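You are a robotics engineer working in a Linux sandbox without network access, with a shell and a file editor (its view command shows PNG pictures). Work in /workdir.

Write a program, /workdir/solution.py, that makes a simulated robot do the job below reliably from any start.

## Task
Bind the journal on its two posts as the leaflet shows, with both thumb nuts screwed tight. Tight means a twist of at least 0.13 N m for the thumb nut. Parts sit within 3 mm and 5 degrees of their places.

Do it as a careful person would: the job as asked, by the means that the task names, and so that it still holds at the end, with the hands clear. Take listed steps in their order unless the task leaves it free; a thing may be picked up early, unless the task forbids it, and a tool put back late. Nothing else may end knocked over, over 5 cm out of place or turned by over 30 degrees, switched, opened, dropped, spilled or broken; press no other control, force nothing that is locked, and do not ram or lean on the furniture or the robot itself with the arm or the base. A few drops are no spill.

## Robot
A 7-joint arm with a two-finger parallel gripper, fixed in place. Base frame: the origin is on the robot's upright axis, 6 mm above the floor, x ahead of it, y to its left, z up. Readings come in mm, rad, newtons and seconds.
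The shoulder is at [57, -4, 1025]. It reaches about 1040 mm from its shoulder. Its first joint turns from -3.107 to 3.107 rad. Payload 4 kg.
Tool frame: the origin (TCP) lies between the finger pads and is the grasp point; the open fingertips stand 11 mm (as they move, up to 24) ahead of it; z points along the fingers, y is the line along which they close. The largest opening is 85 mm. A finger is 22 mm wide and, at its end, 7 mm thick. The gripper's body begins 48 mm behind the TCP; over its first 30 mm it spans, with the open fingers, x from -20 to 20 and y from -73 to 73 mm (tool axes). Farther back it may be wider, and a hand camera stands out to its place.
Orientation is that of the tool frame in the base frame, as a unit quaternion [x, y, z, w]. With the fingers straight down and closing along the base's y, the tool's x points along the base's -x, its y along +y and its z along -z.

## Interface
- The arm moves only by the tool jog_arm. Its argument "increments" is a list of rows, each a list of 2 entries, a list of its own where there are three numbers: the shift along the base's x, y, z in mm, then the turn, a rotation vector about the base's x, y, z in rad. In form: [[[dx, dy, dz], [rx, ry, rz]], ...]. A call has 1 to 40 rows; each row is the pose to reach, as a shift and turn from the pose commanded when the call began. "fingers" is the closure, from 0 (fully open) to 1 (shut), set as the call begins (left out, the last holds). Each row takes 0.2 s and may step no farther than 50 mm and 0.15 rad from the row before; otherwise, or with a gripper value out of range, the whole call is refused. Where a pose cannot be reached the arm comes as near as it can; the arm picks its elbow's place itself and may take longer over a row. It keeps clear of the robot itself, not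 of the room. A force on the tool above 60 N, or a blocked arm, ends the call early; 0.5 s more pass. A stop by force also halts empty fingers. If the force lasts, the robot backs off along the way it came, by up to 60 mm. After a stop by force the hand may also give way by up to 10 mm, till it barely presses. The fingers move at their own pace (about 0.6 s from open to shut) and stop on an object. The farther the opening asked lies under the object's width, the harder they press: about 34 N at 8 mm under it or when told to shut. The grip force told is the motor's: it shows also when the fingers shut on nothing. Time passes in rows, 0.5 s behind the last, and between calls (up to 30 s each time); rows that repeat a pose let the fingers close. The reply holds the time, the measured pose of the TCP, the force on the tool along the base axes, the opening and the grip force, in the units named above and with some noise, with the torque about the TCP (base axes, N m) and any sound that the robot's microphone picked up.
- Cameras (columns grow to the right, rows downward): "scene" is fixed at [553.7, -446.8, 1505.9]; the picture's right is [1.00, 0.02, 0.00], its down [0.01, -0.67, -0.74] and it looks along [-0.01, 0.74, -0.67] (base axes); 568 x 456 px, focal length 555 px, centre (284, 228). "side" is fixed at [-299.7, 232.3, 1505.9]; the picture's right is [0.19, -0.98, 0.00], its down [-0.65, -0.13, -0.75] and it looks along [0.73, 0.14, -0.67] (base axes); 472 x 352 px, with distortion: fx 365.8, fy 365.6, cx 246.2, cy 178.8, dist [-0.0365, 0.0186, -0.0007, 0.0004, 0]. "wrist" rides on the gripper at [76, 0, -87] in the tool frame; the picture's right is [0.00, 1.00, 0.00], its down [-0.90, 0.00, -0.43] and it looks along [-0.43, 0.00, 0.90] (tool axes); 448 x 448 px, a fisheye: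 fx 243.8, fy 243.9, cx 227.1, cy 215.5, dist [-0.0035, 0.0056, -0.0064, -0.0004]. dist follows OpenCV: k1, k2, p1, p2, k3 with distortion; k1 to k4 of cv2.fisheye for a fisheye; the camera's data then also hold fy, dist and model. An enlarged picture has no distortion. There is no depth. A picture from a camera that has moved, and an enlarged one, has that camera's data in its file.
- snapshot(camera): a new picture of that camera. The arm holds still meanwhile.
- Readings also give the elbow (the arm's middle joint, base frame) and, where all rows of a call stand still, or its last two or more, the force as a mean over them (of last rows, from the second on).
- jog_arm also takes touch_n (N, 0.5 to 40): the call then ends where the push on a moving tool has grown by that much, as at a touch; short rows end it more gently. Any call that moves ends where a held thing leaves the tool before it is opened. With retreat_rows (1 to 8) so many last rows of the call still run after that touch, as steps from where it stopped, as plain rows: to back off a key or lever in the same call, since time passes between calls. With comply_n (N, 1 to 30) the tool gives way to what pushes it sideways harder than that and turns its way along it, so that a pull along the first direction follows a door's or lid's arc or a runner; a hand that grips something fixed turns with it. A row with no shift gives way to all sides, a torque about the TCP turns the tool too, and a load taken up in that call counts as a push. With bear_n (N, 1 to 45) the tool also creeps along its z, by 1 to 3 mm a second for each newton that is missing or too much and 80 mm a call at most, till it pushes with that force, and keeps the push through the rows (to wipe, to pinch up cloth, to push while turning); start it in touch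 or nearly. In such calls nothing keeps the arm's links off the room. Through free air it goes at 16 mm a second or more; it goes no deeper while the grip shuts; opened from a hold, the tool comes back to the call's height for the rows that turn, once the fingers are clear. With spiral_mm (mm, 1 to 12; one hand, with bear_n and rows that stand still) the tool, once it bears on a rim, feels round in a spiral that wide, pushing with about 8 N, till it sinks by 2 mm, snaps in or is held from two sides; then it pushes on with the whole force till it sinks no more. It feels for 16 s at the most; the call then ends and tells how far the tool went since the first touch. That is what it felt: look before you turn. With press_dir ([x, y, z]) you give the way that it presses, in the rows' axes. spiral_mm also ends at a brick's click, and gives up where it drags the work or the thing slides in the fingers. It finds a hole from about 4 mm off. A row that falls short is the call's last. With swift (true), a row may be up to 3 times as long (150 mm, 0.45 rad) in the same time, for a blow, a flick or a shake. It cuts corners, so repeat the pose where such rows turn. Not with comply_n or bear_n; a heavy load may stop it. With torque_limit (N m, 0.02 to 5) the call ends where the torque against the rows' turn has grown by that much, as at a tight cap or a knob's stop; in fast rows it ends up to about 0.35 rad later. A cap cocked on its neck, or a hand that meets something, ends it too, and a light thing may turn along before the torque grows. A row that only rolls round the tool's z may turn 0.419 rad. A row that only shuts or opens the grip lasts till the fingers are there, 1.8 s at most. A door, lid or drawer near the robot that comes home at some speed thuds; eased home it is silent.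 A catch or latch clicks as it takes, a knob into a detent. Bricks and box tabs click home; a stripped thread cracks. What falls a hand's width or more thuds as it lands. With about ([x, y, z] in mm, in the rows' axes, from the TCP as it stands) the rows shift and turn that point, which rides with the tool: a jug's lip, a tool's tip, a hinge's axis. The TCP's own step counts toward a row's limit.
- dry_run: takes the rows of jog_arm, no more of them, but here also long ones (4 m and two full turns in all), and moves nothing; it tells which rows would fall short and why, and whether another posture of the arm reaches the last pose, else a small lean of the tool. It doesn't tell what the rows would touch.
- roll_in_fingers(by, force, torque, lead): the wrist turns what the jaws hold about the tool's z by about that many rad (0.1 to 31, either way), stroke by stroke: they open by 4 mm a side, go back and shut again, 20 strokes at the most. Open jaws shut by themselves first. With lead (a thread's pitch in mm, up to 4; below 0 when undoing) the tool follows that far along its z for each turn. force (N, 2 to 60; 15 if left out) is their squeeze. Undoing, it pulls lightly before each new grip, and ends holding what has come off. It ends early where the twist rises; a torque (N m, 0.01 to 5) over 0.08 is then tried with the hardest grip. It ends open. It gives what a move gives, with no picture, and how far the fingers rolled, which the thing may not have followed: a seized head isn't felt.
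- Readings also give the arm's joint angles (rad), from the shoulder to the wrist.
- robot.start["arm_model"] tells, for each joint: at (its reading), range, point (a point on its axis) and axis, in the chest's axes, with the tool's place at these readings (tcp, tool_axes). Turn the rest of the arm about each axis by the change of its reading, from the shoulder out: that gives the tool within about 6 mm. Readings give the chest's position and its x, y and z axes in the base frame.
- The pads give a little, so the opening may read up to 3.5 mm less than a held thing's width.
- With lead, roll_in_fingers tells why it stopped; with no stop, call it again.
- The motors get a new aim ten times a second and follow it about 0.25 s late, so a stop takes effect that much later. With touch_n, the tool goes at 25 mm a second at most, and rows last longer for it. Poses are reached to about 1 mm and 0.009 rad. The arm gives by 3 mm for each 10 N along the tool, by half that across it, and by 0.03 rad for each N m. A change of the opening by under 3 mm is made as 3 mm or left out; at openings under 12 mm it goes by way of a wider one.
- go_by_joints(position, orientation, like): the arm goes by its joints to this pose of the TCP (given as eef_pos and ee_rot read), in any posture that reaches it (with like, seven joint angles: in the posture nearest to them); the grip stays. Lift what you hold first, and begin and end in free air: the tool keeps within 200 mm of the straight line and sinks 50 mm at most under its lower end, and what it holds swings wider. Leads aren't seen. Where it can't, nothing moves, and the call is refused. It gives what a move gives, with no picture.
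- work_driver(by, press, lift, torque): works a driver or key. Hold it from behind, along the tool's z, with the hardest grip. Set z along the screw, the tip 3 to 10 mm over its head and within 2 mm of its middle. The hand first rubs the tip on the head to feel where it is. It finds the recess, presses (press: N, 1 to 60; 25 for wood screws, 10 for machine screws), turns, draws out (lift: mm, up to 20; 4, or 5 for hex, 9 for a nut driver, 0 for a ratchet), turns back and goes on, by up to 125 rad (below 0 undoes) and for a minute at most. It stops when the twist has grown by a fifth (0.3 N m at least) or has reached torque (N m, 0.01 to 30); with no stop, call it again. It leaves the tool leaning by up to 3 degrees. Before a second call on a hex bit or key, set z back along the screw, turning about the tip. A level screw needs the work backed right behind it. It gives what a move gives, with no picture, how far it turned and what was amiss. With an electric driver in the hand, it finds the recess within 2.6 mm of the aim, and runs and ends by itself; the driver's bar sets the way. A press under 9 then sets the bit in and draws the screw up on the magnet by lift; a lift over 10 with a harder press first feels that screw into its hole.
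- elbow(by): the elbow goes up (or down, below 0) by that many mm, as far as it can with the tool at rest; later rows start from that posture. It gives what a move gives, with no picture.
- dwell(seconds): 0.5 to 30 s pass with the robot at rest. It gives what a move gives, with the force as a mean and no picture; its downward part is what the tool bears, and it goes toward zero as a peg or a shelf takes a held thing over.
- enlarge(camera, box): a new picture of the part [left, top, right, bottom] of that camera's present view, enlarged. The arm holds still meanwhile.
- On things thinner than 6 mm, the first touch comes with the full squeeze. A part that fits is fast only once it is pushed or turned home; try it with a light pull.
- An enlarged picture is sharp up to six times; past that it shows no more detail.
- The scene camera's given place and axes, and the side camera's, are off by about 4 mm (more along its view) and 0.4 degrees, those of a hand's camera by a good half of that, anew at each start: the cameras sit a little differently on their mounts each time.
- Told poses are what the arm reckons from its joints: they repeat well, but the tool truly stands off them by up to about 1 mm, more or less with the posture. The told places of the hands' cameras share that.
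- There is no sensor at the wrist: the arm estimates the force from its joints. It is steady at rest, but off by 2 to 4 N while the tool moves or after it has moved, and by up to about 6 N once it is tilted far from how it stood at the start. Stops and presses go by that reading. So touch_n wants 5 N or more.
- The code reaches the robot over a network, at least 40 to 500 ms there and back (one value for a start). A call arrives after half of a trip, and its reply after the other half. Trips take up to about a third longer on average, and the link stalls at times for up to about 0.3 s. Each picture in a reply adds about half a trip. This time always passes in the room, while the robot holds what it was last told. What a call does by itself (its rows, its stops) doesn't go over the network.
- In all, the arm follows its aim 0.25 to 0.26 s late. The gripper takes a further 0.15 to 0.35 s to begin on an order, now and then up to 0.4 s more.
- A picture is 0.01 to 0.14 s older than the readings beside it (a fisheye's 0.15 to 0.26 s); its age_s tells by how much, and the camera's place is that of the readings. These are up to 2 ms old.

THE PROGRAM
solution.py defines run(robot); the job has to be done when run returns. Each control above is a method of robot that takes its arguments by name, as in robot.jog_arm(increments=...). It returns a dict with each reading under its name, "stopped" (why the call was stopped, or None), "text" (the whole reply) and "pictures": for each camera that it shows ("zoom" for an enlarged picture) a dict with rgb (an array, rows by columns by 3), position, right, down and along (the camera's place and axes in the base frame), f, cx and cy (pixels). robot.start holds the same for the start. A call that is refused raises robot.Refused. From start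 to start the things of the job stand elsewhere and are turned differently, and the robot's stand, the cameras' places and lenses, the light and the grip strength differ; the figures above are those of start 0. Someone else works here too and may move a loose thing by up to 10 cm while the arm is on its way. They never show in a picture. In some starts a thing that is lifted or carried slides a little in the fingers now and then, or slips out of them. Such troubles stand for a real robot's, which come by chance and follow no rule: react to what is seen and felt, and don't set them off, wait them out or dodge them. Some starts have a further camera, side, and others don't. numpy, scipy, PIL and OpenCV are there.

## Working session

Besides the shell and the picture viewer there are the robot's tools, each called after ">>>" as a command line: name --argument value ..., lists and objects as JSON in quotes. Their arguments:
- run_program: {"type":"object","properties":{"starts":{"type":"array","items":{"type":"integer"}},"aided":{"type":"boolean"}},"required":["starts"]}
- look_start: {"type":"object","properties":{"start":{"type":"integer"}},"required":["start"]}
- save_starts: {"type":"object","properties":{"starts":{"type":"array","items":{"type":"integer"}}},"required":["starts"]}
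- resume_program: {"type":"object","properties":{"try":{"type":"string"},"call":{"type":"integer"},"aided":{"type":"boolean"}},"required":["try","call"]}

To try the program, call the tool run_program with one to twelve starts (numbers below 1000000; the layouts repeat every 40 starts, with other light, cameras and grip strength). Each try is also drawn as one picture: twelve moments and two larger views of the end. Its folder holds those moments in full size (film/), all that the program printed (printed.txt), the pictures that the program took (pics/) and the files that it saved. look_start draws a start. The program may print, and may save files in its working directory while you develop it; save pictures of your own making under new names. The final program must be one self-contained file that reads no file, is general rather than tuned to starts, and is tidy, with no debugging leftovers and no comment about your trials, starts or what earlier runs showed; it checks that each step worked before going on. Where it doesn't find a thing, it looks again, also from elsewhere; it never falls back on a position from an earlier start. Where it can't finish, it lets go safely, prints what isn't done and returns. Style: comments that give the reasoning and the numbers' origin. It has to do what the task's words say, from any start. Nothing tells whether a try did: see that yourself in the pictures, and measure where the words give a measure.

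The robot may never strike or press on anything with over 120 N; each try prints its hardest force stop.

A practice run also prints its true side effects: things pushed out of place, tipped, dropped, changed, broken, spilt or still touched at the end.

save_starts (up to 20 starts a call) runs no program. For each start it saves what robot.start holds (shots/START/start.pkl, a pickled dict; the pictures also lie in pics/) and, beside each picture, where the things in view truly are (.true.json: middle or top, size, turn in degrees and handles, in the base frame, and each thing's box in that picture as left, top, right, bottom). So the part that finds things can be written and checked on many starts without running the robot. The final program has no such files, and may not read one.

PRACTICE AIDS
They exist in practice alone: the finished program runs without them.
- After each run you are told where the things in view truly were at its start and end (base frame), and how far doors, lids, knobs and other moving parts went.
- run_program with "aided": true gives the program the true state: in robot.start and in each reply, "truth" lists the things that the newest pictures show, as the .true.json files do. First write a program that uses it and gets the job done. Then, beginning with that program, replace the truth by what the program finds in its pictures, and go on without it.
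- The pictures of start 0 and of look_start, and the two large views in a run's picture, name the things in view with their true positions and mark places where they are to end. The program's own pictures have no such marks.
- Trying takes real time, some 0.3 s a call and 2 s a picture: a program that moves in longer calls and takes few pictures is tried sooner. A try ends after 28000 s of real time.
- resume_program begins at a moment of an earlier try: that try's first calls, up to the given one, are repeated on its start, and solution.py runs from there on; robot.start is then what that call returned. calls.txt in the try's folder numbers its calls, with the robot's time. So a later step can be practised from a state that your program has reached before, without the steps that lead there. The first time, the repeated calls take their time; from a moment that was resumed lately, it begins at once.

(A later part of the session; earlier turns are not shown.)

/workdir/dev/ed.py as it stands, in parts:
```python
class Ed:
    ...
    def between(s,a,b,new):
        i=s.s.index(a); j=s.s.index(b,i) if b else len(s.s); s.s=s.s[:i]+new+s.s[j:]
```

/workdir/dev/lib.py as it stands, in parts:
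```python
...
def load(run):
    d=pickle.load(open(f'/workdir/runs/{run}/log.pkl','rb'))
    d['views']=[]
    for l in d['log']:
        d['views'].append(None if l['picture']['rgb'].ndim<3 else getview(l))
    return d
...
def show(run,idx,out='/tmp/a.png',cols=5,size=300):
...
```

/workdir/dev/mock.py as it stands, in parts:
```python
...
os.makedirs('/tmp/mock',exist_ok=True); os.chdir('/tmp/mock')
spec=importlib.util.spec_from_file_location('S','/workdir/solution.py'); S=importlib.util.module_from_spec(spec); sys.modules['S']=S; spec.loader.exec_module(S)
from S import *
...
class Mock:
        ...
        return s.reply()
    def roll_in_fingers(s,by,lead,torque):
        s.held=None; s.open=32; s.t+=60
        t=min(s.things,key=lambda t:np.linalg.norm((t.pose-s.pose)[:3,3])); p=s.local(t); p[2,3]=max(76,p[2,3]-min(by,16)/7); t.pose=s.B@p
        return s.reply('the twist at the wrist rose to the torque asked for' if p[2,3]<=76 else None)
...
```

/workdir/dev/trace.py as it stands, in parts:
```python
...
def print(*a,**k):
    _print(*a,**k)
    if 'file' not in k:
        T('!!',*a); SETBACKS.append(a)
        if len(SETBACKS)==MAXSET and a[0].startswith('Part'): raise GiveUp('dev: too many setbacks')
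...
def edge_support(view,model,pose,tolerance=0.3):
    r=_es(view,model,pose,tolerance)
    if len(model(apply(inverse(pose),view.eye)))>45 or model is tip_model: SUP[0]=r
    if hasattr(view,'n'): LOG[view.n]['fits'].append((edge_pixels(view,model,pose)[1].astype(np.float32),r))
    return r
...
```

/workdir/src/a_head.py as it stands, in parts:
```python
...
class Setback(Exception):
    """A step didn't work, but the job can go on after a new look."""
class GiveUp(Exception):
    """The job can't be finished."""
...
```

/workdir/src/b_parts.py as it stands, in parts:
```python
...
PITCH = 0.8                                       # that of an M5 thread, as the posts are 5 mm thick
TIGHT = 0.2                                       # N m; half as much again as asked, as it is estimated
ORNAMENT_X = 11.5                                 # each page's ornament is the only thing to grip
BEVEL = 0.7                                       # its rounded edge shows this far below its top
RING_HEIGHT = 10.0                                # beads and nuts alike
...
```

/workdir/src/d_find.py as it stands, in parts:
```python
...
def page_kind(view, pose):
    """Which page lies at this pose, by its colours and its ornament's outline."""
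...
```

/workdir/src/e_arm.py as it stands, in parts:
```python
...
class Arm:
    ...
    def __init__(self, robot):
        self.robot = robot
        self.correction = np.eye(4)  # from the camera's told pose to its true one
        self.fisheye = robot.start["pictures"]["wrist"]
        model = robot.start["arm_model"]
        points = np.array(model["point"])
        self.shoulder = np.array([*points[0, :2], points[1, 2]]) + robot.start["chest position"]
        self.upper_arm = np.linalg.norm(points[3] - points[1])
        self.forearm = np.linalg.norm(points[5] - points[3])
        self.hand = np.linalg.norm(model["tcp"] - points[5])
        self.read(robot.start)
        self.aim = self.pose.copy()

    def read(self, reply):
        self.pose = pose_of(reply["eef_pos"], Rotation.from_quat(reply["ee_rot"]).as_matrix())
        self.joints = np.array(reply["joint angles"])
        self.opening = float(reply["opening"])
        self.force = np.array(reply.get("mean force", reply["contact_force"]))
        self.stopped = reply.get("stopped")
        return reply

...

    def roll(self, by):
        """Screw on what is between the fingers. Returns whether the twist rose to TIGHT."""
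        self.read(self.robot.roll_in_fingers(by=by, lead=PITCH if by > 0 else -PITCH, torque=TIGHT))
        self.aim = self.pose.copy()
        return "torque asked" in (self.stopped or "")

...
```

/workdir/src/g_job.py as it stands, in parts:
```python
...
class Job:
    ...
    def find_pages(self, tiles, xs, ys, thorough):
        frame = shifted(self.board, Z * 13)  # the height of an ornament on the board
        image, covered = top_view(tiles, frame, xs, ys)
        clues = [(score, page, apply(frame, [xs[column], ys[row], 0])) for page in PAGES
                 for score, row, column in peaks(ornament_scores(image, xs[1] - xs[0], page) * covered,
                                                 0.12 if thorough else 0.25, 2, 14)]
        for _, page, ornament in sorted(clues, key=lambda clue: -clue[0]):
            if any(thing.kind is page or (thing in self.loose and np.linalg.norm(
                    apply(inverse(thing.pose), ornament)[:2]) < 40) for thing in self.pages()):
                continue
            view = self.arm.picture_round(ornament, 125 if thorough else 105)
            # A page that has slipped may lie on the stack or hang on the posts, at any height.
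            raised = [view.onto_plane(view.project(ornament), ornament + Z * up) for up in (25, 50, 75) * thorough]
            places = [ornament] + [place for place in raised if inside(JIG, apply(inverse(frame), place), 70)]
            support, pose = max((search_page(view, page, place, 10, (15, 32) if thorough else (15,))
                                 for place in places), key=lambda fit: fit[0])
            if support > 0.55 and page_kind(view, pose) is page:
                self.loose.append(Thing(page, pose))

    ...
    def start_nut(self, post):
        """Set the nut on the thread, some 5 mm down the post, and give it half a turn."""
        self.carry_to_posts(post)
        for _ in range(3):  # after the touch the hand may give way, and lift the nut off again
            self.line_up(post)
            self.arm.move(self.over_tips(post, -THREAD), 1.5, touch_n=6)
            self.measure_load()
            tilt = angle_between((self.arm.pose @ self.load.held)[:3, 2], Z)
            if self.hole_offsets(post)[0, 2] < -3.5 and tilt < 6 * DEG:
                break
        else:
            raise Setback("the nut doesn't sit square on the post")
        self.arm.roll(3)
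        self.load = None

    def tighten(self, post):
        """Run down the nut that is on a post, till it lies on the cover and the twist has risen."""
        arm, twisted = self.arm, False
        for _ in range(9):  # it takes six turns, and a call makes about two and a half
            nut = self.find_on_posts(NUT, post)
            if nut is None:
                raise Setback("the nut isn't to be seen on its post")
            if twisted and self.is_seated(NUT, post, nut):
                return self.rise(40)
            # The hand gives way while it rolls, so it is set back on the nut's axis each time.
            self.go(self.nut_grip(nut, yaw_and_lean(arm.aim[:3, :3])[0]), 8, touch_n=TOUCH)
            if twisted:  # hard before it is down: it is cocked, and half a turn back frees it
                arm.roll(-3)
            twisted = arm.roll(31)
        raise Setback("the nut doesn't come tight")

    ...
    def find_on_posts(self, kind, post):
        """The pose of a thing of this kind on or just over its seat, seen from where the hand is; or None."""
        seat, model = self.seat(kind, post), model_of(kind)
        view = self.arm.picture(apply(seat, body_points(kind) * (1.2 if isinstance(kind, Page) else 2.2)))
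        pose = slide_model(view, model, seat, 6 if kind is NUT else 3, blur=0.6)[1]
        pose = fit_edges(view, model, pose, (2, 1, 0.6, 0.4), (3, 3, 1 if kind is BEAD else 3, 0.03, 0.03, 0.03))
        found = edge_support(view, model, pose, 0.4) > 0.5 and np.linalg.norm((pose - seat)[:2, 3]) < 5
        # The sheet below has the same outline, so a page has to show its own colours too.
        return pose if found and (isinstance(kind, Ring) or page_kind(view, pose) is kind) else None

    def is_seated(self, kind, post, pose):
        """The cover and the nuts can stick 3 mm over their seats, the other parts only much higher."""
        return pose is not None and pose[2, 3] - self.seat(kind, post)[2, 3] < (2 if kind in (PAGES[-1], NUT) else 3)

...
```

View /tmp/a.png

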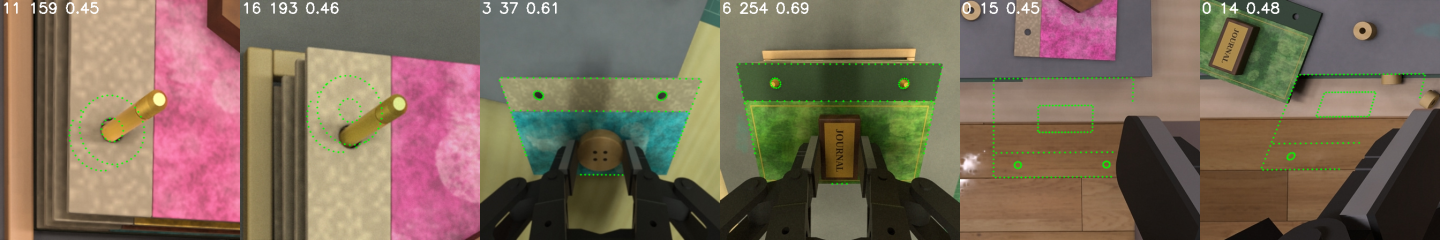

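```bash
cd /workdir && python3 - <<'E'
import sys; sys.path.insert(0,'/workdir')
from dev.ed import Ed
with Ed('src/b_parts.py') as e:
    e.between('TIGHT = 0.2','\nORNAMENT_X','TIGHT = 0.13                                      # N m, from the task')
with Ed('src/e_arm.py') as e:
    e.between('    def roll(self, by)','        self.aim = self.pose.copy()\n        return "torque','''    def roll(self, by, torque=1.5 * TIGHT):
        """Screw on what is between the fingers. Returns whether the twist rose to the torque."""
        self.read(self.robot.roll_in_fingers(by=by, lead=PITCH if by > 0 else -PITCH, torque=torque))
''')
with Ed('src/g_job.py') as e:
    e.rep("if support > 0.55 and page_kind(view, pose) is page:","if support > 0.6 and page_kind(view, pose) is page:")
    e.between('        found = edge_support(view, model, pose, 0.4) > 0.5','    def is_seated','''        support = edge_support(view, model, pose, 0.4)
        # The paper's grain bears out nearly half of any small outline, and the sheet below nearly all of a page's.
        found = support > 0.6 if isinstance(kind, Ring) else support > 0.5 and page_kind(view, pose) is kind
        return pose if found and np.linalg.norm((pose - seat)[:2, 3]) < 5 else None

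''')
    e.rep("for _ in range(9):  # it takes six turns","for call in range(10):  # it takes six turns")
    e.rep('''                arm.roll(-3)
            twisted = arm.roll(31)
        raise Setback("the nut doesn't come tight")''','''                arm.roll(-3, 3 * TIGHT)
            # Ask for half as much again, as the twist is an estimate; for less only if the pads slip first.
            twisted = arm.roll(31, (1.55 if call < 5 else 1.15) * TIGHT)
        raise GiveUp("a nut doesn't come tight")''')
    e.rep("self.arm.roll(3)","self.arm.roll(3, TIGHT)")
with Ed('src/e_arm.py') as e:
    e.rep("torque=1.5 * TIGHT):","torque):")
E
./build.sh dev/trace.py && time python3 dev/mock.py "{2:(3,P(150,60,5)),7:(2,P(-190,60,3,10))}"
```

```text
1843 solution.py
Part 2: a move ended early (the held thing left the tool).
Part 7: a move ended early (the held thing left the tool).
The journal is bound and both nuts are tight.
1128.4000000000012 [('teal', 6), ('brown', 19), ('yellow', 32), ('pink', 45), ('blue', 58), ('front', 71), ('spacer', 37), ('spacer', 37), ('spacer', 50), ('spacer', 24), ('spacer', 50), ('spacer', 11), ('spacer', 63), ('spacer', 11), ('spacer', 24), ('spacer', 63), ('thumb', 76), ('thumb', 76)]
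real	1m50.487s
user	1m49.513s
sys	0m1.106s
```

>>> run_program --starts '[8,9,14,15,17,18,19,53,20,21,22,23]'

```text
start 8: the program ran to its end; ended at 1010 s after 509 calls; force stops 0; side effects: none; picture: runs/023_start8/film.png
truly, at the start (base frame, mm): teal journal page middle [608.0, -305.0, 759.0], turned -32.0 degrees; spacer bead middle [277.0, 75.0, 740.0], turned -57.0 degrees; spacer bead middle [387.0, -57.0, 758.0], turned 31.0 degrees; brown journal page middle [328.0, 412.0, 759.0], turned 53.0 degrees; spacer bead middle [493.0, -160.0, 758.0], turned 145.0 degrees; spacer bead middle [318.0, -26.0, 758.0], turned 101.0 degrees; yellow journal page middle [532.0, 234.0, 759.0], turned -83.0 degrees; spacer bead middle [345.0, -122.0, 758.0], turned -94.0 degrees; spacer bead middle [611.0, -157.0, 758.0], turned 120.0 degrees; pink journal page middle [400.0, -280.0, 759.0], turned -52.0 degrees; spacer bead middle [486.0, -54.0, 758.0], turned 64.0 degrees; spacer bead middle [482.0, -107.0, 758.0], turned 35.0 degrees; blue journal page middle [520.0, 363.0, 759.0], turned -84.0 degrees; spacer bead middle [306.0, -74.0, 740.0], turned 136.0 degrees; spacer bead middle [583.0, -38.0, 758.0], turned 95.0 degrees; front cover middle [322.0, 209.0, 759.0], turned 176.0 degrees
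truly, at the end (base frame, mm): teal journal page middle [469.0, 57.0, 762.0], turned -86.0 degrees; spacer bead middle [509.0, 96.0, 790.0], turned -54.0 degrees; spacer bead middle [509.0, 96.0, 764.0], turned 63.0 degrees; brown journal page middle [469.0, 58.0, 775.0], turned -87.0 degrees; spacer bead middle [425.0, 91.0, 816.0], turned 173.0 degrees; spacer bead middle [425.0, 91.0, 790.0], turned 113.0 degrees; yellow journal page middle [469.0, 58.0, 788.0], turned -87.0 degrees; spacer bead middle [509.0, 95.0, 803.0], turned -64.0 degrees; spacer bead middle [509.0, 96.0, 816.0], turned 143.0 degrees; pink journal page middle [469.0, 58.0, 801.0], turned -87.0 degrees; spacer bead middle [424.0, 91.0, 764.0], turned 77.0 degrees; spacer bead middle [509.0, 96.0, 777.0], turned 52.0 degrees; blue journal page middle [469.0, 58.0, 814.0], turned -87.0 degrees; spacer bead middle [425.0, 91.0, 803.0], turned 165.0 degrees; spacer bead middle [425.0, 91.0, 777.0], turned 108.0 degrees; front cover middle [469.0, 58.0, 827.0], turned -87.0 degrees
The journal is bound and both nuts are tight.

start 9: the program ran to its end; ended at 1093 s after 560 calls; force stops 0; side effects: none; picture: runs/023_start9/film.png
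truly, at the start (base frame, mm): teal journal page middle [746.0, -388.0, 758.0], turned -14.0 degrees; spacer bead middle [559.0, -130.0, 758.0], turned -42.0 degrees; spacer bead middle [495.0, -32.0, 758.0], turned 103.0 degrees; brown journal page middle [468.0, 314.0, 759.0], turned -98.0 degrees; spacer bead middle [400.0, 38.0, 740.0], turned 149.0 degrees; spacer bead middle [649.0, -256.0, 758.0], turned 110.0 degrees; yellow journal page middle [663.0, 164.0, 759.0], turned -85.0 degrees; spacer bead middle [427.0, -52.0, 740.0], turned -11.0 degrees; spacer bead middle [462.0, -83.0, 758.0], turned -164.0 degrees; pink journal page middle [513.0, -334.0, 759.0], turned -54.0 degrees; spacer bead middle [648.0, -98.0, 758.0], turned -160.0 degrees; spacer bead middle [631.0, -219.0, 758.0], turned 168.0 degrees; blue journal page middle [656.0, 294.0, 759.0], turned -86.0 degrees; spacer bead middle [423.0, -178.0, 743.0], turned 131.0 degrees; spacer bead middle [706.0, -109.0, 758.0], turned 93.0 degrees; front cover middle [510.0, 156.0, 759.0], turned -89.0 degrees
truly, at the end (base frame, mm): teal journal page middle [595.0, -10.0, 762.0], turned -88.0 degrees; spacer bead middle [552.0, 24.0, 777.0], turned -26.0 degrees; spacer bead middle [552.0, 24.0, 764.0], turned 106.0 degrees; brown journal page middle [595.0, -10.0, 775.0], turned -88.0 degrees; spacer bead middle [552.0, 24.0, 803.0], turned 149.0 degrees; spacer bead middle [552.0, 24.0, 816.0], turned 142.0 degrees; yellow journal page middle [595.0, -10.0, 788.0], turned -88.0 degrees; spacer bead middle [635.0, 28.0, 790.0], turned 4.0 degrees; spacer bead middle [552.0, 24.0, 790.0], turned -153.0 degrees; pink journal page middle [595.0, -9.0, 801.0], turned -88.0 degrees; spacer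 bead middle [635.0, 28.0, 764.0], turned -141.0 degrees; spacer bead middle [636.0, 27.0, 803.0], turned -159.0 degrees; blue journal page middle [595.0, -10.0, 814.0], turned -88.0 degrees; spacer bead middle [635.0, 27.0, 816.0], turned -137.0 degrees; spacer bead middle [635.0, 28.0, 777.0], turned 106.0 degrees; front cover middle [594.0, -9.0, 827.0], turned -88.0 degrees
The journal is bound and both nuts are tight.

start 14: the program ran to its end; ended at 1196 s after 624 calls; force stops 0; side effects: none; picture: runs/023_start14/film.png
truly, at the start (base frame, mm): teal journal page middle [533.0, -458.0, 764.0], turned 96.0 degrees; spacer bead middle [362.0, -288.0, 763.0], turned 73.0 degrees; spacer bead middle [315.0, -282.0, 763.0], turned -13.0 degrees; brown journal page middle [347.0, 230.0, 764.0], turned 180.0 degrees; spacer bead middle [426.0, -332.0, 763.0], turned -85.0 degrees; spacer bead middle [349.0, -250.0, 763.0], turned -22.0 degrees; yellow journal page middle [548.0, 41.0, 764.0], turned -90.0 degrees; spacer bead middle [414.0, -299.0, 763.0], turned 176.0 degrees; spacer bead middle [366.0, -131.0, 763.0], turned 83.0 degrees; pink journal page middle [375.0, -423.0, 764.0], turned -95.0 degrees; spacer bead middle [495.0, -232.0, 763.0], turned 88.0 degrees; spacer bead middle [330.0, -188.0, 763.0], turned -6.0 degrees; blue journal page middle [553.0, 171.0, 764.0], turned -91.0 degrees; spacer bead middle [337.0, -343.0, 763.0], turned 143.0 degrees; spacer bead middle [565.0, -235.0, 763.0], turned 88.0 degrees; front cover middle [370.0, 55.0, 764.0], turned 113.0 degrees
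truly, at the end (base frame, mm): teal journal page middle [465.0, -127.0, 767.0], turned -93.0 degrees; spacer bead middle [425.0, -90.0, 807.0], turned 102.0 degrees; spacer bead middle [425.0, -89.0, 820.0], turned 20.0 degrees; brown journal page middle [465.0, -127.0, 780.0], turned -93.0 degrees; spacer bead middle [509.0, -93.0, 807.0], turned -54.0 degrees; spacer bead middle [425.0, -90.0, 795.0], turned 7.0 degrees; yellow journal page middle [465.0, -127.0, 793.0], turned -93.0 degrees; spacer bead middle [508.0, -94.0, 795.0], turned -153.0 degrees; spacer bead middle [424.0, -90.0, 769.0], turned 99.0 degrees; pink journal page middle [465.0, -128.0, 806.0], turned -93.0 degrees; spacer bead middle [508.0, -94.0, 769.0], turned 98.0 degrees; spacer bead middle [425.0, -90.0, 782.0], turned 9.0 degrees; blue journal page middle [466.0, -127.0, 819.0], turned -92.0 degrees; spacer bead middle [508.0, -94.0, 820.0], turned -169.0 degrees; spacer bead middle [508.0, -93.0, 782.0], turned 121.0 degrees; front cover middle [464.0, -127.0, 831.0], turned -93.0 degrees
Part 6: a move ended early (stopped in row 4: the held thing left the tool; the commanded pose is now the measured one).
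Part 13: the blue page can't be lined up with the posts.
Part 17: a move ended early (stopped in row 5: the held thing left the tool; the commanded pose is now the measured one).
The journal is bound and both nuts are tight.

start 15: the program ran to its end; ended at 1072 s after 573 calls; force stops 0; side effects: none; picture: runs/023_start15/film.png
truly, at the start (base frame, mm): teal journal page middle [742.0, 206.0, 760.0], turned -81.0 degrees; spacer bead middle [274.0, 316.0, 758.0], turned 6.0 degrees; spacer bead middle [393.0, 246.0, 758.0], turned -76.0 degrees; brown journal page middle [74.0, 501.0, 760.0], turned -39.0 degrees; spacer bead middle [348.0, 236.0, 758.0], turned 16.0 degrees; spacer bead middle [593.0, 260.0, 758.0], turned -76.0 degrees; yellow journal page middle [338.0, 524.0, 760.0], turned -39.0 degrees; spacer bead middle [680.0, 294.0, 758.0], turned -162.0 degrees; spacer bead middle [448.0, 97.0, 740.0], turned 141.0 degrees; pink journal page middle [623.0, 57.0, 760.0], turned -14.0 degrees; spacer bead middle [518.0, 312.0, 758.0], turned 139.0 degrees; spacer bead middle [343.0, 191.0, 740.0], turned -121.0 degrees; blue journal page middle [240.0, 610.0, 760.0], turned -40.0 degrees; spacer bead middle [547.0, 181.0, 758.0], turned -165.0 degrees; spacer bead middle [564.0, 365.0, 758.0], turned 139.0 degrees; front cover middle [206.0, 399.0, 759.0], turned -28.0 degrees
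truly, at the end (base frame, mm): teal journal page middle [414.0, 354.0, 763.0], turned -41.0 degrees; spacer bead middle [360.0, 345.0, 790.0], turned 9.0 degrees; spacer bead middle [416.0, 408.0, 764.0], turned -56.0 degrees; brown journal page middle [414.0, 354.0, 776.0], turned -41.0 degrees; spacer bead middle [360.0, 346.0, 777.0], turned 16.0 degrees; spacer bead middle [361.0, 345.0, 803.0], turned -62.0 degrees; yellow journal page middle [415.0, 354.0, 789.0], turned -41.0 degrees; spacer bead middle [416.0, 409.0, 816.0], turned -138.0 degrees; spacer bead middle [360.0, 346.0, 816.0], turned 170.0 degrees; pink journal page middle [415.0, 354.0, 802.0], turned -41.0 degrees; spacer bead middle [360.0, 346.0, 764.0], turned 153.0 degrees; spacer bead middle [415.0, 409.0, 790.0], turned -127.0 degrees; blue journal page middle [414.0, 354.0, 815.0], turned -41.0 degrees; spacer bead middle [415.0, 409.0, 803.0], turned -135.0 degrees; spacer bead middle [416.0, 408.0, 777.0], turned 153.0 degrees; front cover middle [414.0, 354.0, 827.0], turned -41.0 degrees
Part 13: a move ended early (stopped in row 5: the held thing left the tool; the commanded pose is now the measured one).
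The journal is bound and both nuts are tight.

start 17: the program ran to its end; ended at 1214 s after 666 calls; force stops 0; side effects: none; picture: runs/023_start17/film.png
truly, at the start (base frame, mm): teal journal page middle [659.0, 190.0, 761.0], turned -97.0 degrees; spacer bead middle [419.0, 34.0, 741.0], turned -95.0 degrees; spacer bead middle [417.0, 100.0, 759.0], turned 84.0 degrees; brown journal page middle [51.0, 513.0, 761.0], turned 142.0 degrees; spacer bead middle [320.0, 134.0, 741.0], turned -49.0 degrees; spacer bead middle [332.0, 199.0, 759.0], turned -105.0 degrees; yellow journal page middle [295.0, 505.0, 761.0], turned -42.0 degrees; spacer bead middle [269.0, 228.0, 759.0], turned -94.0 degrees; spacer bead middle [241.0, 300.0, 759.0], turned 133.0 degrees; pink journal page middle [561.0, 49.0, 761.0], turned -107.0 degrees; spacer bead middle [463.0, 282.0, 759.0], turned 136.0 degrees; spacer bead middle [498.0, 247.0, 759.0], turned 136.0 degrees; blue journal page middle [202.0, 596.0, 761.0], turned -43.0 degrees; spacer bead middle [457.0, 113.0, 759.0], turned 59.0 degrees; spacer bead middle [512.0, 332.0, 759.0], turned 136.0 degrees; front cover middle [143.0, 379.0, 760.0], turned 17.0 degrees
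truly, at the end (base frame, mm): teal journal page middle [363.0, 330.0, 764.0], turned -45.0 degrees; spacer bead middle [369.0, 385.0, 817.0], turned -53.0 degrees; spacer bead middle [309.0, 327.0, 817.0], turned 128.0 degrees; brown journal page middle [363.0, 330.0, 777.0], turned -46.0 degrees; spacer bead middle [309.0, 326.0, 804.0], turned -36.0 degrees; spacer bead middle [368.0, 385.0, 765.0], turned -94.0 degrees; yellow journal page middle [362.0, 330.0, 790.0], turned -46.0 degrees; spacer bead middle [368.0, 385.0, 778.0], turned -95.0 degrees; spacer bead middle [308.0, 326.0, 778.0], turned 154.0 degrees; pink journal page middle [363.0, 331.0, 802.0], turned -46.0 degrees; spacer bead middle [308.0, 327.0, 765.0], turned 148.0 degrees; spacer bead middle [369.0, 385.0, 791.0], turned -41.0 degrees; blue journal page middle [363.0, 330.0, 815.0], turned -46.0 degrees; spacer bead middle [369.0, 385.0, 804.0], turned 86.0 degrees; spacer bead middle [308.0, 327.0, 791.0], turned 143.0 degrees; front cover middle [362.0, 331.0, 828.0], turned -46.0 degrees
Part 1: the teal page isn't in the fingers as planned.
Part 3: a move ended early (stopped in row 3: the held thing left the tool; the commanded pose is now the measured one).
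Part 9: a move ended early (stopped in row 5: the held thing left the tool; the commanded pose is now the measured one).
Part 18: a move ended early (stopped in row 5: the held thing left the tool; the commanded pose is now the measured one).
The journal is bound and both nuts are tight.

start 18: the program ran to its end; ended at 646 s after 510 calls; force stops 0; side effects: none; picture: runs/023_start18/film.png
truly, at the start (base frame, mm): teal journal page middle [785.0, 122.0, 759.0], turned -35.0 degrees; spacer bead middle [277.0, 290.0, 758.0], turned 69.0 degrees; spacer bead middle [437.0, 129.0, 758.0], turned -74.0 degrees; brown journal page middle [113.0, 541.0, 759.0], turned -106.0 degrees; spacer bead middle [470.0, 178.0, 758.0], turned -104.0 degrees; spacer bead middle [292.0, 210.0, 740.0], turned 155.0 degrees; yellow journal page middle [399.0, 510.0, 759.0], turned -49.0 degrees; spacer bead middle [532.0, 143.0, 758.0], turned 3.0 degrees; spacer bead middle [466.0, 28.0, 740.0], turned -59.0 degrees; pink journal page middle [590.0, -9.0, 759.0], turned 130.0 degrees; spacer bead middle [567.0, 239.0, 758.0], turned 139.0 degrees; spacer bead middle [349.0, 209.0, 758.0], turned -157.0 degrees; blue journal page middle [317.0, 611.0, 759.0], turned -50.0 degrees; spacer bead middle [508.0, 224.0, 758.0], turned 142.0 degrees; spacer bead middle [594.0, 314.0, 758.0], turned 129.0 degrees; front cover middle [280.0, 413.0, 759.0], turned -53.0 degrees
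truly, at the end (base frame, mm): teal journal page middle [446.0, 331.0, 762.0], turned -51.0 degrees; spacer bead middle [456.0, 386.0, 789.0], turned 50.0 degrees; spacer bead middle [457.0, 385.0, 802.0], turned -45.0 degrees; brown journal page middle [446.0, 332.0, 775.0], turned -51.0 degrees; spacer bead middle [456.0, 386.0, 777.0], turned -88.0 degrees; spacer bead middle [391.0, 333.0, 803.0], turned 149.0 degrees; yellow journal page middle [446.0, 332.0, 788.0], turned -51.0 degrees; spacer bead middle [532.0, 143.0, 758.0], turned 3.0 degrees; spacer bead middle [466.0, 28.0, 740.0], turned -59.0 degrees; pink journal page middle [445.0, 331.0, 801.0], turned -51.0 degrees; spacer bead middle [391.0, 333.0, 777.0], turned 159.0 degrees; spacer bead middle [391.0, 333.0, 790.0], turned -137.0 degrees; blue journal page middle [380.0, 362.0, 797.0], turned -52.0 degrees; spacer bead middle [391.0, 333.0, 764.0], turned 177.0 degrees; spacer bead middle [457.0, 385.0, 764.0], turned 149.0 degrees; front cover middle [280.0, 413.0, 759.0], turned -53.0 degrees
Part 13: a move ended early (stopped in row 6: the held thing left the tool; the commanded pose is now the measured one).
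Stopped, as no blue page was found that can be gripped. Not done: blue page, spacer bead, spacer bead, front cover, thumb nut, thumb nut.

start 19: the program ran to its end; ended at 1130 s after 527 calls; force stops 0; side effects: none; picture: runs/023_start19/film.png
truly, at the start (base frame, mm): teal journal page middle [592.0, -348.0, 765.0], turned -71.0 degrees; spacer bead middle [346.0, 55.0, 764.0], turned -167.0 degrees; spacer bead middle [316.0, -65.0, 764.0], turned 100.0 degrees; brown journal page middle [316.0, 378.0, 764.0], turned 159.0 degrees; spacer bead middle [280.0, 28.0, 746.0], turned -51.0 degrees; spacer bead middle [327.0, 18.0, 764.0], turned 6.0 degrees; yellow journal page middle [523.0, 171.0, 765.0], turned -86.0 degrees; spacer bead middle [335.0, -29.0, 764.0], turned -79.0 degrees; spacer bead middle [442.0, -185.0, 764.0], turned -91.0 degrees; pink journal page middle [387.0, -305.0, 765.0], turned -91.0 degrees; spacer bead middle [491.0, -106.0, 764.0], turned 92.0 degrees; spacer bead middle [655.0, -221.0, 746.0], turned 82.0 degrees; blue journal page middle [518.0, 301.0, 765.0], turned -87.0 degrees; spacer bead middle [527.0, -225.0, 764.0], turned 123.0 degrees; spacer bead middle [504.0, -138.0, 764.0], turned 110.0 degrees; front cover middle [342.0, 147.0, 765.0], turned 102.0 degrees
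truly, at the end (base frame, mm): teal journal page middle [452.0, -2.0, 768.0], turned -89.0 degrees; spacer bead middle [410.0, 33.0, 783.0], turned -169.0 degrees; spacer bead middle [494.0, 34.0, 796.0], turned 112.0 degrees; brown journal page middle [452.0, -2.0, 781.0], turned -89.0 degrees; spacer bead middle [410.0, 34.0, 809.0], turned -53.0 degrees; spacer bead middle [494.0, 33.0, 783.0], turned 5.0 degrees; yellow journal page middle [452.0, -2.0, 794.0], turned -89.0 degrees; spacer bead middle [493.0, 34.0, 770.0], turned -68.0 degrees; spacer bead middle [494.0, 34.0, 809.0], turned -61.0 degrees; pink journal page middle [453.0, -2.0, 807.0], turned -90.0 degrees; spacer bead middle [410.0, 33.0, 770.0], turned 104.0 degrees; spacer bead middle [494.0, 34.0, 822.0], turned 110.0 degrees; blue journal page middle [452.0, -2.0, 820.0], turned -90.0 degrees; spacer bead middle [410.0, 33.0, 822.0], turned 153.0 degrees; spacer bead middle [410.0, 33.0, 796.0], turned 138.0 degrees; front cover middle [452.0, -2.0, 833.0], turned -90.0 degrees
Part 1: a move ended early (out of reach).
Part 4: a move ended early (out of reach).
The journal is bound and both nuts are tight.

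start 53: the program ran to its end; ended at 990 s after 555 calls; force stops 0; side effects: none; picture: runs/023_start53/film.png
truly, at the start (base frame, mm): teal journal page middle [741.0, 219.0, 756.0], turned -158.0 degrees; spacer bead middle [337.0, 220.0, 757.0], turned 19.0 degrees; spacer bead middle [261.0, 256.0, 757.0], turned 71.0 degrees; brown journal page middle [23.0, 557.0, 758.0], turned -114.0 degrees; spacer bead middle [549.0, 230.0, 757.0], turned 133.0 degrees; spacer bead middle [527.0, 271.0, 757.0], turned -157.0 degrees; yellow journal page middle [280.0, 544.0, 758.0], turned -37.0 degrees; spacer bead middle [219.0, 322.0, 757.0], turned 165.0 degrees; spacer bead middle [386.0, 144.0, 742.0], turned 141.0 degrees; pink journal page middle [633.0, 85.0, 756.0], turned 71.0 degrees; spacer bead middle [466.0, 337.0, 757.0], turned 141.0 degrees; spacer bead middle [315.0, 253.0, 757.0], turned 59.0 degrees; blue journal page middle [180.0, 627.0, 758.0], turned -38.0 degrees; spacer bead middle [445.0, 222.0, 757.0], turned 50.0 degrees; spacer bead middle [510.0, 392.0, 757.0], turned 141.0 degrees; front cover middle [182.0, 425.0, 758.0], turned -41.0 degrees
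truly, at the end (base frame, mm): teal journal page middle [361.0, 376.0, 761.0], turned -40.0 degrees; spacer bead middle [361.0, 432.0, 789.0], turned 33.0 degrees; spacer bead middle [307.0, 367.0, 789.0], turned 77.0 degrees; brown journal page middle [361.0, 377.0, 774.0], turned -40.0 degrees; spacer bead middle [307.0, 368.0, 815.0], turned 159.0 degrees; spacer bead middle [361.0, 432.0, 802.0], turned -129.0 degrees; yellow journal page middle [361.0, 377.0, 787.0], turned -40.0 degrees; spacer bead middle [361.0, 431.0, 776.0], turned 147.0 degrees; spacer bead middle [361.0, 432.0, 815.0], turned 138.0 degrees; pink journal page middle [361.0, 377.0, 800.0], turned -40.0 degrees; spacer bead middle [307.0, 367.0, 763.0], turned 164.0 degrees; spacer bead middle [361.0, 431.0, 763.0], turned 68.0 degrees; blue journal page middle [361.0, 377.0, 813.0], turned -40.0 degrees; spacer bead middle [306.0, 368.0, 802.0], turned 82.0 degrees; spacer bead middle [306.0, 368.0, 776.0], turned 155.0 degrees; front cover middle [360.0, 376.0, 826.0], turned -40.0 degrees
The journal is bound and both nuts are tight.

start 20: the program ran to its end; ended at 1136 s after 522 calls; force stops 0; side effects: none; picture: runs/023_start20/film.png
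truly, at the start (base frame, mm): teal journal page middle [747.0, 227.0, 755.0], turned -82.0 degrees; spacer bead middle [555.0, 224.0, 753.0], turned -18.0 degrees; spacer bead middle [496.0, 255.0, 753.0], turned 53.0 degrees; brown journal page middle [85.0, 567.0, 752.0], turned -141.0 degrees; spacer bead middle [468.0, 136.0, 753.0], turned 63.0 degrees; spacer bead middle [356.0, 269.0, 753.0], turned 145.0 degrees; yellow journal page middle [357.0, 538.0, 755.0], turned -39.0 degrees; spacer bead middle [482.0, 89.0, 735.0], turned -121.0 degrees; spacer bead middle [387.0, 232.0, 753.0], turned -139.0 degrees; pink journal page middle [612.0, 114.0, 755.0], turned -44.0 degrees; spacer bead middle [538.0, 326.0, 753.0], turned 139.0 degrees; spacer bead middle [312.0, 322.0, 753.0], turned 107.0 degrees; blue journal page middle [259.0, 623.0, 755.0], turned -40.0 degrees; spacer bead middle [620.0, 245.0, 753.0], turned -146.0 degrees; spacer bead middle [529.0, 513.0, 735.0], turned -36.0 degrees; front cover middle [222.0, 447.0, 754.0], turned -44.0 degrees
truly, at the end (base frame, mm): teal journal page middle [435.0, 368.0, 758.0], turned -42.0 degrees; spacer bead middle [381.0, 362.0, 798.0], turned 0.0 degrees; spacer bead middle [381.0, 361.0, 772.0], turned 66.0 degrees; brown journal page middle [435.0, 369.0, 771.0], turned -42.0 degrees; spacer bead middle [381.0, 362.0, 811.0], turned 90.0 degrees; spacer bead middle [437.0, 423.0, 759.0], turned 145.0 degrees; yellow journal page middle [436.0, 370.0, 784.0], turned -42.0 degrees; spacer bead middle [438.0, 424.0, 811.0], turned -90.0 degrees; spacer bead middle [380.0, 362.0, 785.0], turned -123.0 degrees; pink journal page middle [435.0, 368.0, 797.0], turned -43.0 degrees; spacer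 bead middle [381.0, 362.0, 759.0], turned 151.0 degrees; spacer bead middle [437.0, 423.0, 772.0], turned 105.0 degrees; blue journal page middle [435.0, 369.0, 810.0], turned -42.0 degrees; spacer bead middle [437.0, 424.0, 798.0], turned -117.0 degrees; spacer bead middle [438.0, 424.0, 785.0], turned -36.0 degrees; front cover middle [435.0, 369.0, 822.0], turned -43.0 degrees
Part 11: a move ended early (stopped in row 4: the held thing left the tool; the commanded pose is now the measured one).
The journal is bound and both nuts are tight.

start 21: the program ran to its end; ended at 1080 s after 597 calls; force stops 0; side effects: none; picture: runs/023_start21/film.png
truly, at the start (base frame, mm): teal journal page middle [717.0, 240.0, 762.0], turned -35.0 degrees; spacer bead middle [520.0, 205.0, 760.0], turned 135.0 degrees; spacer bead middle [418.0, 200.0, 760.0], turned -25.0 degrees; brown journal page middle [121.0, 569.0, 762.0], turned -46.0 degrees; spacer bead middle [241.0, 392.0, 760.0], turned -136.0 degrees; spacer bead middle [323.0, 273.0, 760.0], turned 117.0 degrees; yellow journal page middle [321.0, 590.0, 762.0], turned -42.0 degrees; spacer bead middle [473.0, 178.0, 760.0], turned 164.0 degrees; spacer bead middle [453.0, 278.0, 760.0], turned -76.0 degrees; pink journal page middle [602.0, 74.0, 760.0], turned 71.0 degrees; spacer bead middle [510.0, 604.0, 742.0], turned -180.0 degrees; spacer bead middle [473.0, 237.0, 760.0], turned 36.0 degrees; blue journal page middle [227.0, 680.0, 762.0], turned -43.0 degrees; spacer bead middle [506.0, 265.0, 760.0], turned -148.0 degrees; spacer bead middle [539.0, 420.0, 760.0], turned 136.0 degrees; front cover middle [215.0, 479.0, 761.0], turned -46.0 degrees
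truly, at the end (base frame, mm): teal journal page middle [390.0, 417.0, 765.0], turned -44.0 degrees; spacer bead middle [335.0, 411.0, 818.0], turned 163.0 degrees; spacer bead middle [335.0, 411.0, 805.0], turned 1.0 degrees; brown journal page middle [389.0, 417.0, 777.0], turned -44.0 degrees; spacer bead middle [335.0, 411.0, 779.0], turned -150.0 degrees; spacer bead middle [393.0, 471.0, 779.0], turned 131.0 degrees; yellow journal page middle [389.0, 417.0, 790.0], turned -44.0 degrees; spacer bead middle [393.0, 471.0, 818.0], turned -164.0 degrees; spacer bead middle [393.0, 472.0, 766.0], turned -61.0 degrees; pink journal page middle [389.0, 417.0, 803.0], turned -44.0 degrees; spacer bead middle [393.0, 472.0, 805.0], turned -178.0 degrees; spacer bead middle [393.0, 472.0, 792.0], turned 65.0 degrees; blue journal page middle [390.0, 417.0, 816.0], turned -44.0 degrees; spacer bead middle [335.0, 411.0, 766.0], turned 150.0 degrees; front cover middle [389.0, 417.0, 829.0], turned -44.0 degrees; thumb nut middle [335.0, 411.0, 831.0], turned 73.0 degrees
Part 10: the pink page isn't where it was seen.
The journal is bound and both nuts are tight.

start 22: the program ran to its end; ended at 1208 s after 645 calls; force stops 0; side effects: none; picture: runs/023_start22/film.png
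truly, at the start (base frame, mm): teal journal page middle [513.0, -376.0, 761.0], turned -90.0 degrees; spacer bead middle [283.0, 0.0, 741.0], turned 158.0 degrees; spacer bead middle [264.0, -322.0, 741.0], turned 175.0 degrees; brown journal page middle [390.0, 272.0, 761.0], turned 154.0 degrees; spacer bead middle [308.0, -156.0, 759.0], turned 157.0 degrees; spacer bead middle [445.0, -242.0, 759.0], turned 80.0 degrees; yellow journal page middle [537.0, 93.0, 761.0], turned -91.0 degrees; spacer bead middle [268.0, -265.0, 741.0], turned -105.0 degrees; spacer bead middle [316.0, -113.0, 759.0], turned 99.0 degrees; pink journal page middle [380.0, -373.0, 761.0], turned -7.0 degrees; spacer bead middle [481.0, -179.0, 759.0], turned 87.0 degrees; spacer bead middle [354.0, -30.0, 759.0], turned -32.0 degrees; blue journal page middle [543.0, 223.0, 761.0], turned -92.0 degrees; spacer bead middle [312.0, -61.0, 759.0], turned -97.0 degrees; spacer bead middle [551.0, -183.0, 759.0], turned 87.0 degrees; front cover middle [383.0, 101.0, 760.0], turned -95.0 degrees
truly, at the end (base frame, mm): teal journal page middle [451.0, -73.0, 764.0], turned -93.0 degrees; spacer bead middle [495.0, -39.0, 804.0], turned 158.0 degrees; spacer bead middle [495.0, -39.0, 817.0], turned -139.0 degrees; brown journal page middle [451.0, -73.0, 776.0], turned -93.0 degrees; spacer bead middle [495.0, -39.0, 791.0], turned -174.0 degrees; spacer bead middle [412.0, -35.0, 804.0], turned 116.0 degrees; yellow journal page middle [451.0, -72.0, 789.0], turned -93.0 degrees; spacer bead middle [411.0, -35.0, 817.0], turned -64.0 degrees; spacer bead middle [495.0, -40.0, 778.0], turned 126.0 degrees; pink journal page middle [451.0, -72.0, 802.0], turned -93.0 degrees;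 spacer bead middle [495.0, -40.0, 765.0], turned 109.0 degrees; spacer bead middle [411.0, -35.0, 765.0], turned -25.0 degrees; blue journal page middle [451.0, -73.0, 815.0], turned -94.0 degrees; spacer bead middle [411.0, -35.0, 778.0], turned -67.0 degrees; spacer bead middle [412.0, -35.0, 791.0], turned 101.0 degrees; front cover middle [451.0, -72.0, 828.0], turned -93.0 degrees
Part 1: the teal page isn't where it was seen.
The journal is bound and both nuts are tight.

start 23: the program ran to its end; ended at 1198 s after 576 calls; force stops 0; side effects: none; picture: runs/023_start23/film.png
truly, at the start (base frame, mm): teal journal page middle [700.0, 190.0, 768.0], turned -72.0 degrees; spacer bead middle [326.0, 270.0, 766.0], turned -111.0 degrees; spacer bead middle [432.0, 154.0, 766.0], turned 73.0 degrees; brown journal page middle [79.0, 609.0, 767.0], turned 119.0 degrees; spacer bead middle [371.0, 200.0, 766.0], turned -79.0 degrees; spacer bead middle [240.0, 321.0, 766.0], turned 155.0 degrees; yellow journal page middle [339.0, 561.0, 768.0], turned -45.0 degrees; spacer bead middle [315.0, 326.0, 766.0], turned -95.0 degrees; spacer bead middle [479.0, 146.0, 766.0], turned -136.0 degrees; pink journal page middle [549.0, 113.0, 768.0], turned -50.0 degrees; spacer bead middle [500.0, 300.0, 766.0], turned 111.0 degrees; spacer bead middle [452.0, 247.0, 766.0], turned 151.0 degrees; blue journal page middle [249.0, 655.0, 768.0], turned -46.0 degrees; spacer bead middle [563.0, 276.0, 766.0], turned -16.0 degrees; spacer bead middle [547.0, 380.0, 766.0], turned 133.0 degrees; front cover middle [177.0, 478.0, 767.0], turned -77.0 degrees
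truly, at the end (base frame, mm): teal journal page middle [398.0, 383.0, 771.0], turned -48.0 degrees; spacer bead middle [343.0, 381.0, 785.0], turned -112.0 degrees; spacer bead middle [343.0, 382.0, 824.0], turned 77.0 degrees; brown journal page middle [398.0, 384.0, 784.0], turned -47.0 degrees; spacer bead middle [344.0, 382.0, 811.0], turned -66.0 degrees; spacer bead middle [405.0, 438.0, 798.0], turned 142.0 degrees; yellow journal page middle [398.0, 384.0, 797.0], turned -48.0 degrees; spacer bead middle [343.0, 382.0, 772.0], turned -91.0 degrees; spacer bead middle [406.0, 438.0, 824.0], turned -107.0 degrees; pink journal page middle [398.0, 384.0, 810.0], turned -48.0 degrees; spacer bead middle [405.0, 438.0, 772.0], turned 122.0 degrees; spacer bead middle [405.0, 439.0, 785.0], turned 165.0 degrees; blue journal page middle [399.0, 384.0, 823.0], turned -48.0 degrees; spacer bead middle [406.0, 438.0, 811.0], turned -12.0 degrees; spacer bead middle [343.0, 382.0, 798.0], turned 143.0 degrees; front cover middle [398.0, 384.0, 835.0], turned -48.0 degrees
Part 1: a move ended early (stopped in row 11: the held thing left the tool; the commanded pose is now the measured one).
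Part 17: a move ended early (stopped in row 4: the held thing left the tool; the commanded pose is now the measured one).
The journal is bound and both nuts are tight.
```

```bash
cd /workdir; sed -n '/==== 12/,$p' runs/023_start18/trace.txt | cut -c1-200 | grep -v "^find_rings"; ls runs/023_start18/film; python3 - <<'E'
import sys; sys.path.insert(0,'/workdir')
from dev.lib import *
d=load('023_start18'); idx=[i for i,l in enumerate(d['log']) if l['step']==12 and ('find_pages' in l['tag'] or 'find_on' in l['tag'])]; print(idx)
show('023_start18',idx[:15],cols=5,size=280)
E
```

```text
add[c383 v191 1.1s] ==== 12 spacer bead done at 465 s, wall 792
plan_grasp[c383 v191 0.2s] [-288.5   79.8   28.1] y46 t0.6 held [-8.15 -8.15 24.76] sk0.0 direct True
look_closely[c386 v192 0.1s] blue page [-298.4   80.2    4. ] y1 t0.6 e0 sup0.38 
plan_grasp[c386 v192 0.1s] [-287.1   80.2   28.8] y46 t0.6 held [-8.16 -8.13 24.76] sk0.0 direct True
measure_load[c391 v193 0.0s] [-7.92 -6.61 23.7 ] sk1.1 sup0.91 part [-297.3   79.7   35.3] y1 t1.4 F[ 0.  -0.9 -2.4]
pick[c391 v193 0.5s] open 35.1 q[-0.08  0.9  -1.28]
find_tips[c394 v195 0.1s] True [-37.47 -39.96 -37.26  44.06] sup0.82 
measure_load[c395 v196 0.0s] [-8.75 -7.33 24.4 ] sk1.3 sup0.81 part [-104.   -45.    94.6] y-1 t0.5 F[-0.7 -1.4 -3.2]
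  call 396 jog_arm {} eef_pos: [417.2, 343.3, 867.7] | contact_force: [-0.4, -1.1, -2.1] | moment: [0.3, -0.11, 0.03] | opening: 0.0 | stopped in row 6: the held thing left the tool; the commanded pos
!! Part 13: a move ended early (stopped in row 6: the held thing left the tool; the commanded pose is now the measured one).
find_on_posts[c401 v197 0.0s] None sup0.31
find_on_posts[c404 v198 0.0s] None sup0.48
survey[c421 v212 3.2s] False 2 beads 2 nuts: nut [257.6 -49.    5. ] y0 t0.1 e51; bead [198.6 -53.1   5. ] y-0 t0.0 e48; nut [260.2 175.6 -13. ] y-0 t0.1 e32; bead [ 245.5 -177.   -13. ] y-0 t0.0 e49;
survey[c438 v222 7.1s] True 2 beads 2 nuts: nut [257.6 -49.    5. ] y0 t0.1 e51; bead [198.6 -53.1   5. ] y-0 t0.0 e48; nut [260.2 175.6 -13. ] y-0 t0.1 e32; bead [ 245.5 -177.   -13. ] y-0 t0.0 e49; 
survey[c452 v232 8.2s] True 2 beads 2 nuts: nut [257.6 -49.    5. ] y0 t0.1 e51; bead [198.6 -53.1   5. ] y-0 t0.0 e48; nut [260.2 175.6 -13. ] y-0 t0.1 e32; bead [ 245.5 -177.   -13. ] y-0 t0.0 e49; 
take_stock[c452 v232 18.4s] 2 beads 2 nuts 5 pages
survey[c478 v255 9.2s] False 2 beads 2 nuts: front [-169.7  -74.2    3.1] y-2 t0.7 e0; nut [257.8 -48.9   5. ] y0 t0.1 e51; bead [198.6 -52.8   5. ] y-0 t0.0 e50; nut [260.3 175.9 -13. ] y-0 t0.1 e35;
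survey[c494 v265 7.6s] True 2 beads 2 nuts: front [-169.7  -74.2    3.1] y-2 t0.7 e0; nut [257.8 -48.9   5. ] y0 t0.1 e51; bead [198.6 -52.8   5. ] y-0 t0.0 e50; nut [260.3 175.9 -13. ] y-0 t0.1 e35; 
survey[c508 v275 7.8s] True 2 beads 2 nuts: front [-169.7  -74.2    3.1] y-2 t0.7 e0; nut [257.8 -48.9   5. ] y0 t0.1 e51; bead [198.6 -52.8   5. ] y-0 t0.0 e50; nut [260.3 175.9 -13. ] y-0 t0.1 e35; 
take_stock[c508 v275 24.6s] 2 beads 2 nuts 5 pages
!! Stopped, as no blue page was found that can be gripped. Not done: blue page, spacer bead, spacer bead, front cover, thumb nut, thumb nut.
wall 1012 s
00_0s.png
01_26s.png
02_61s.png
03_90s.png
04_114s.png
05_163s.png
06_205s.png
07_289s.png
08_357s.png
09_441s.png
10_614s.png
11_646s.png
[197, 198, 211, 212, 217, 218, 231, 232, 237, 238, 264, 265, 270, 271]
```

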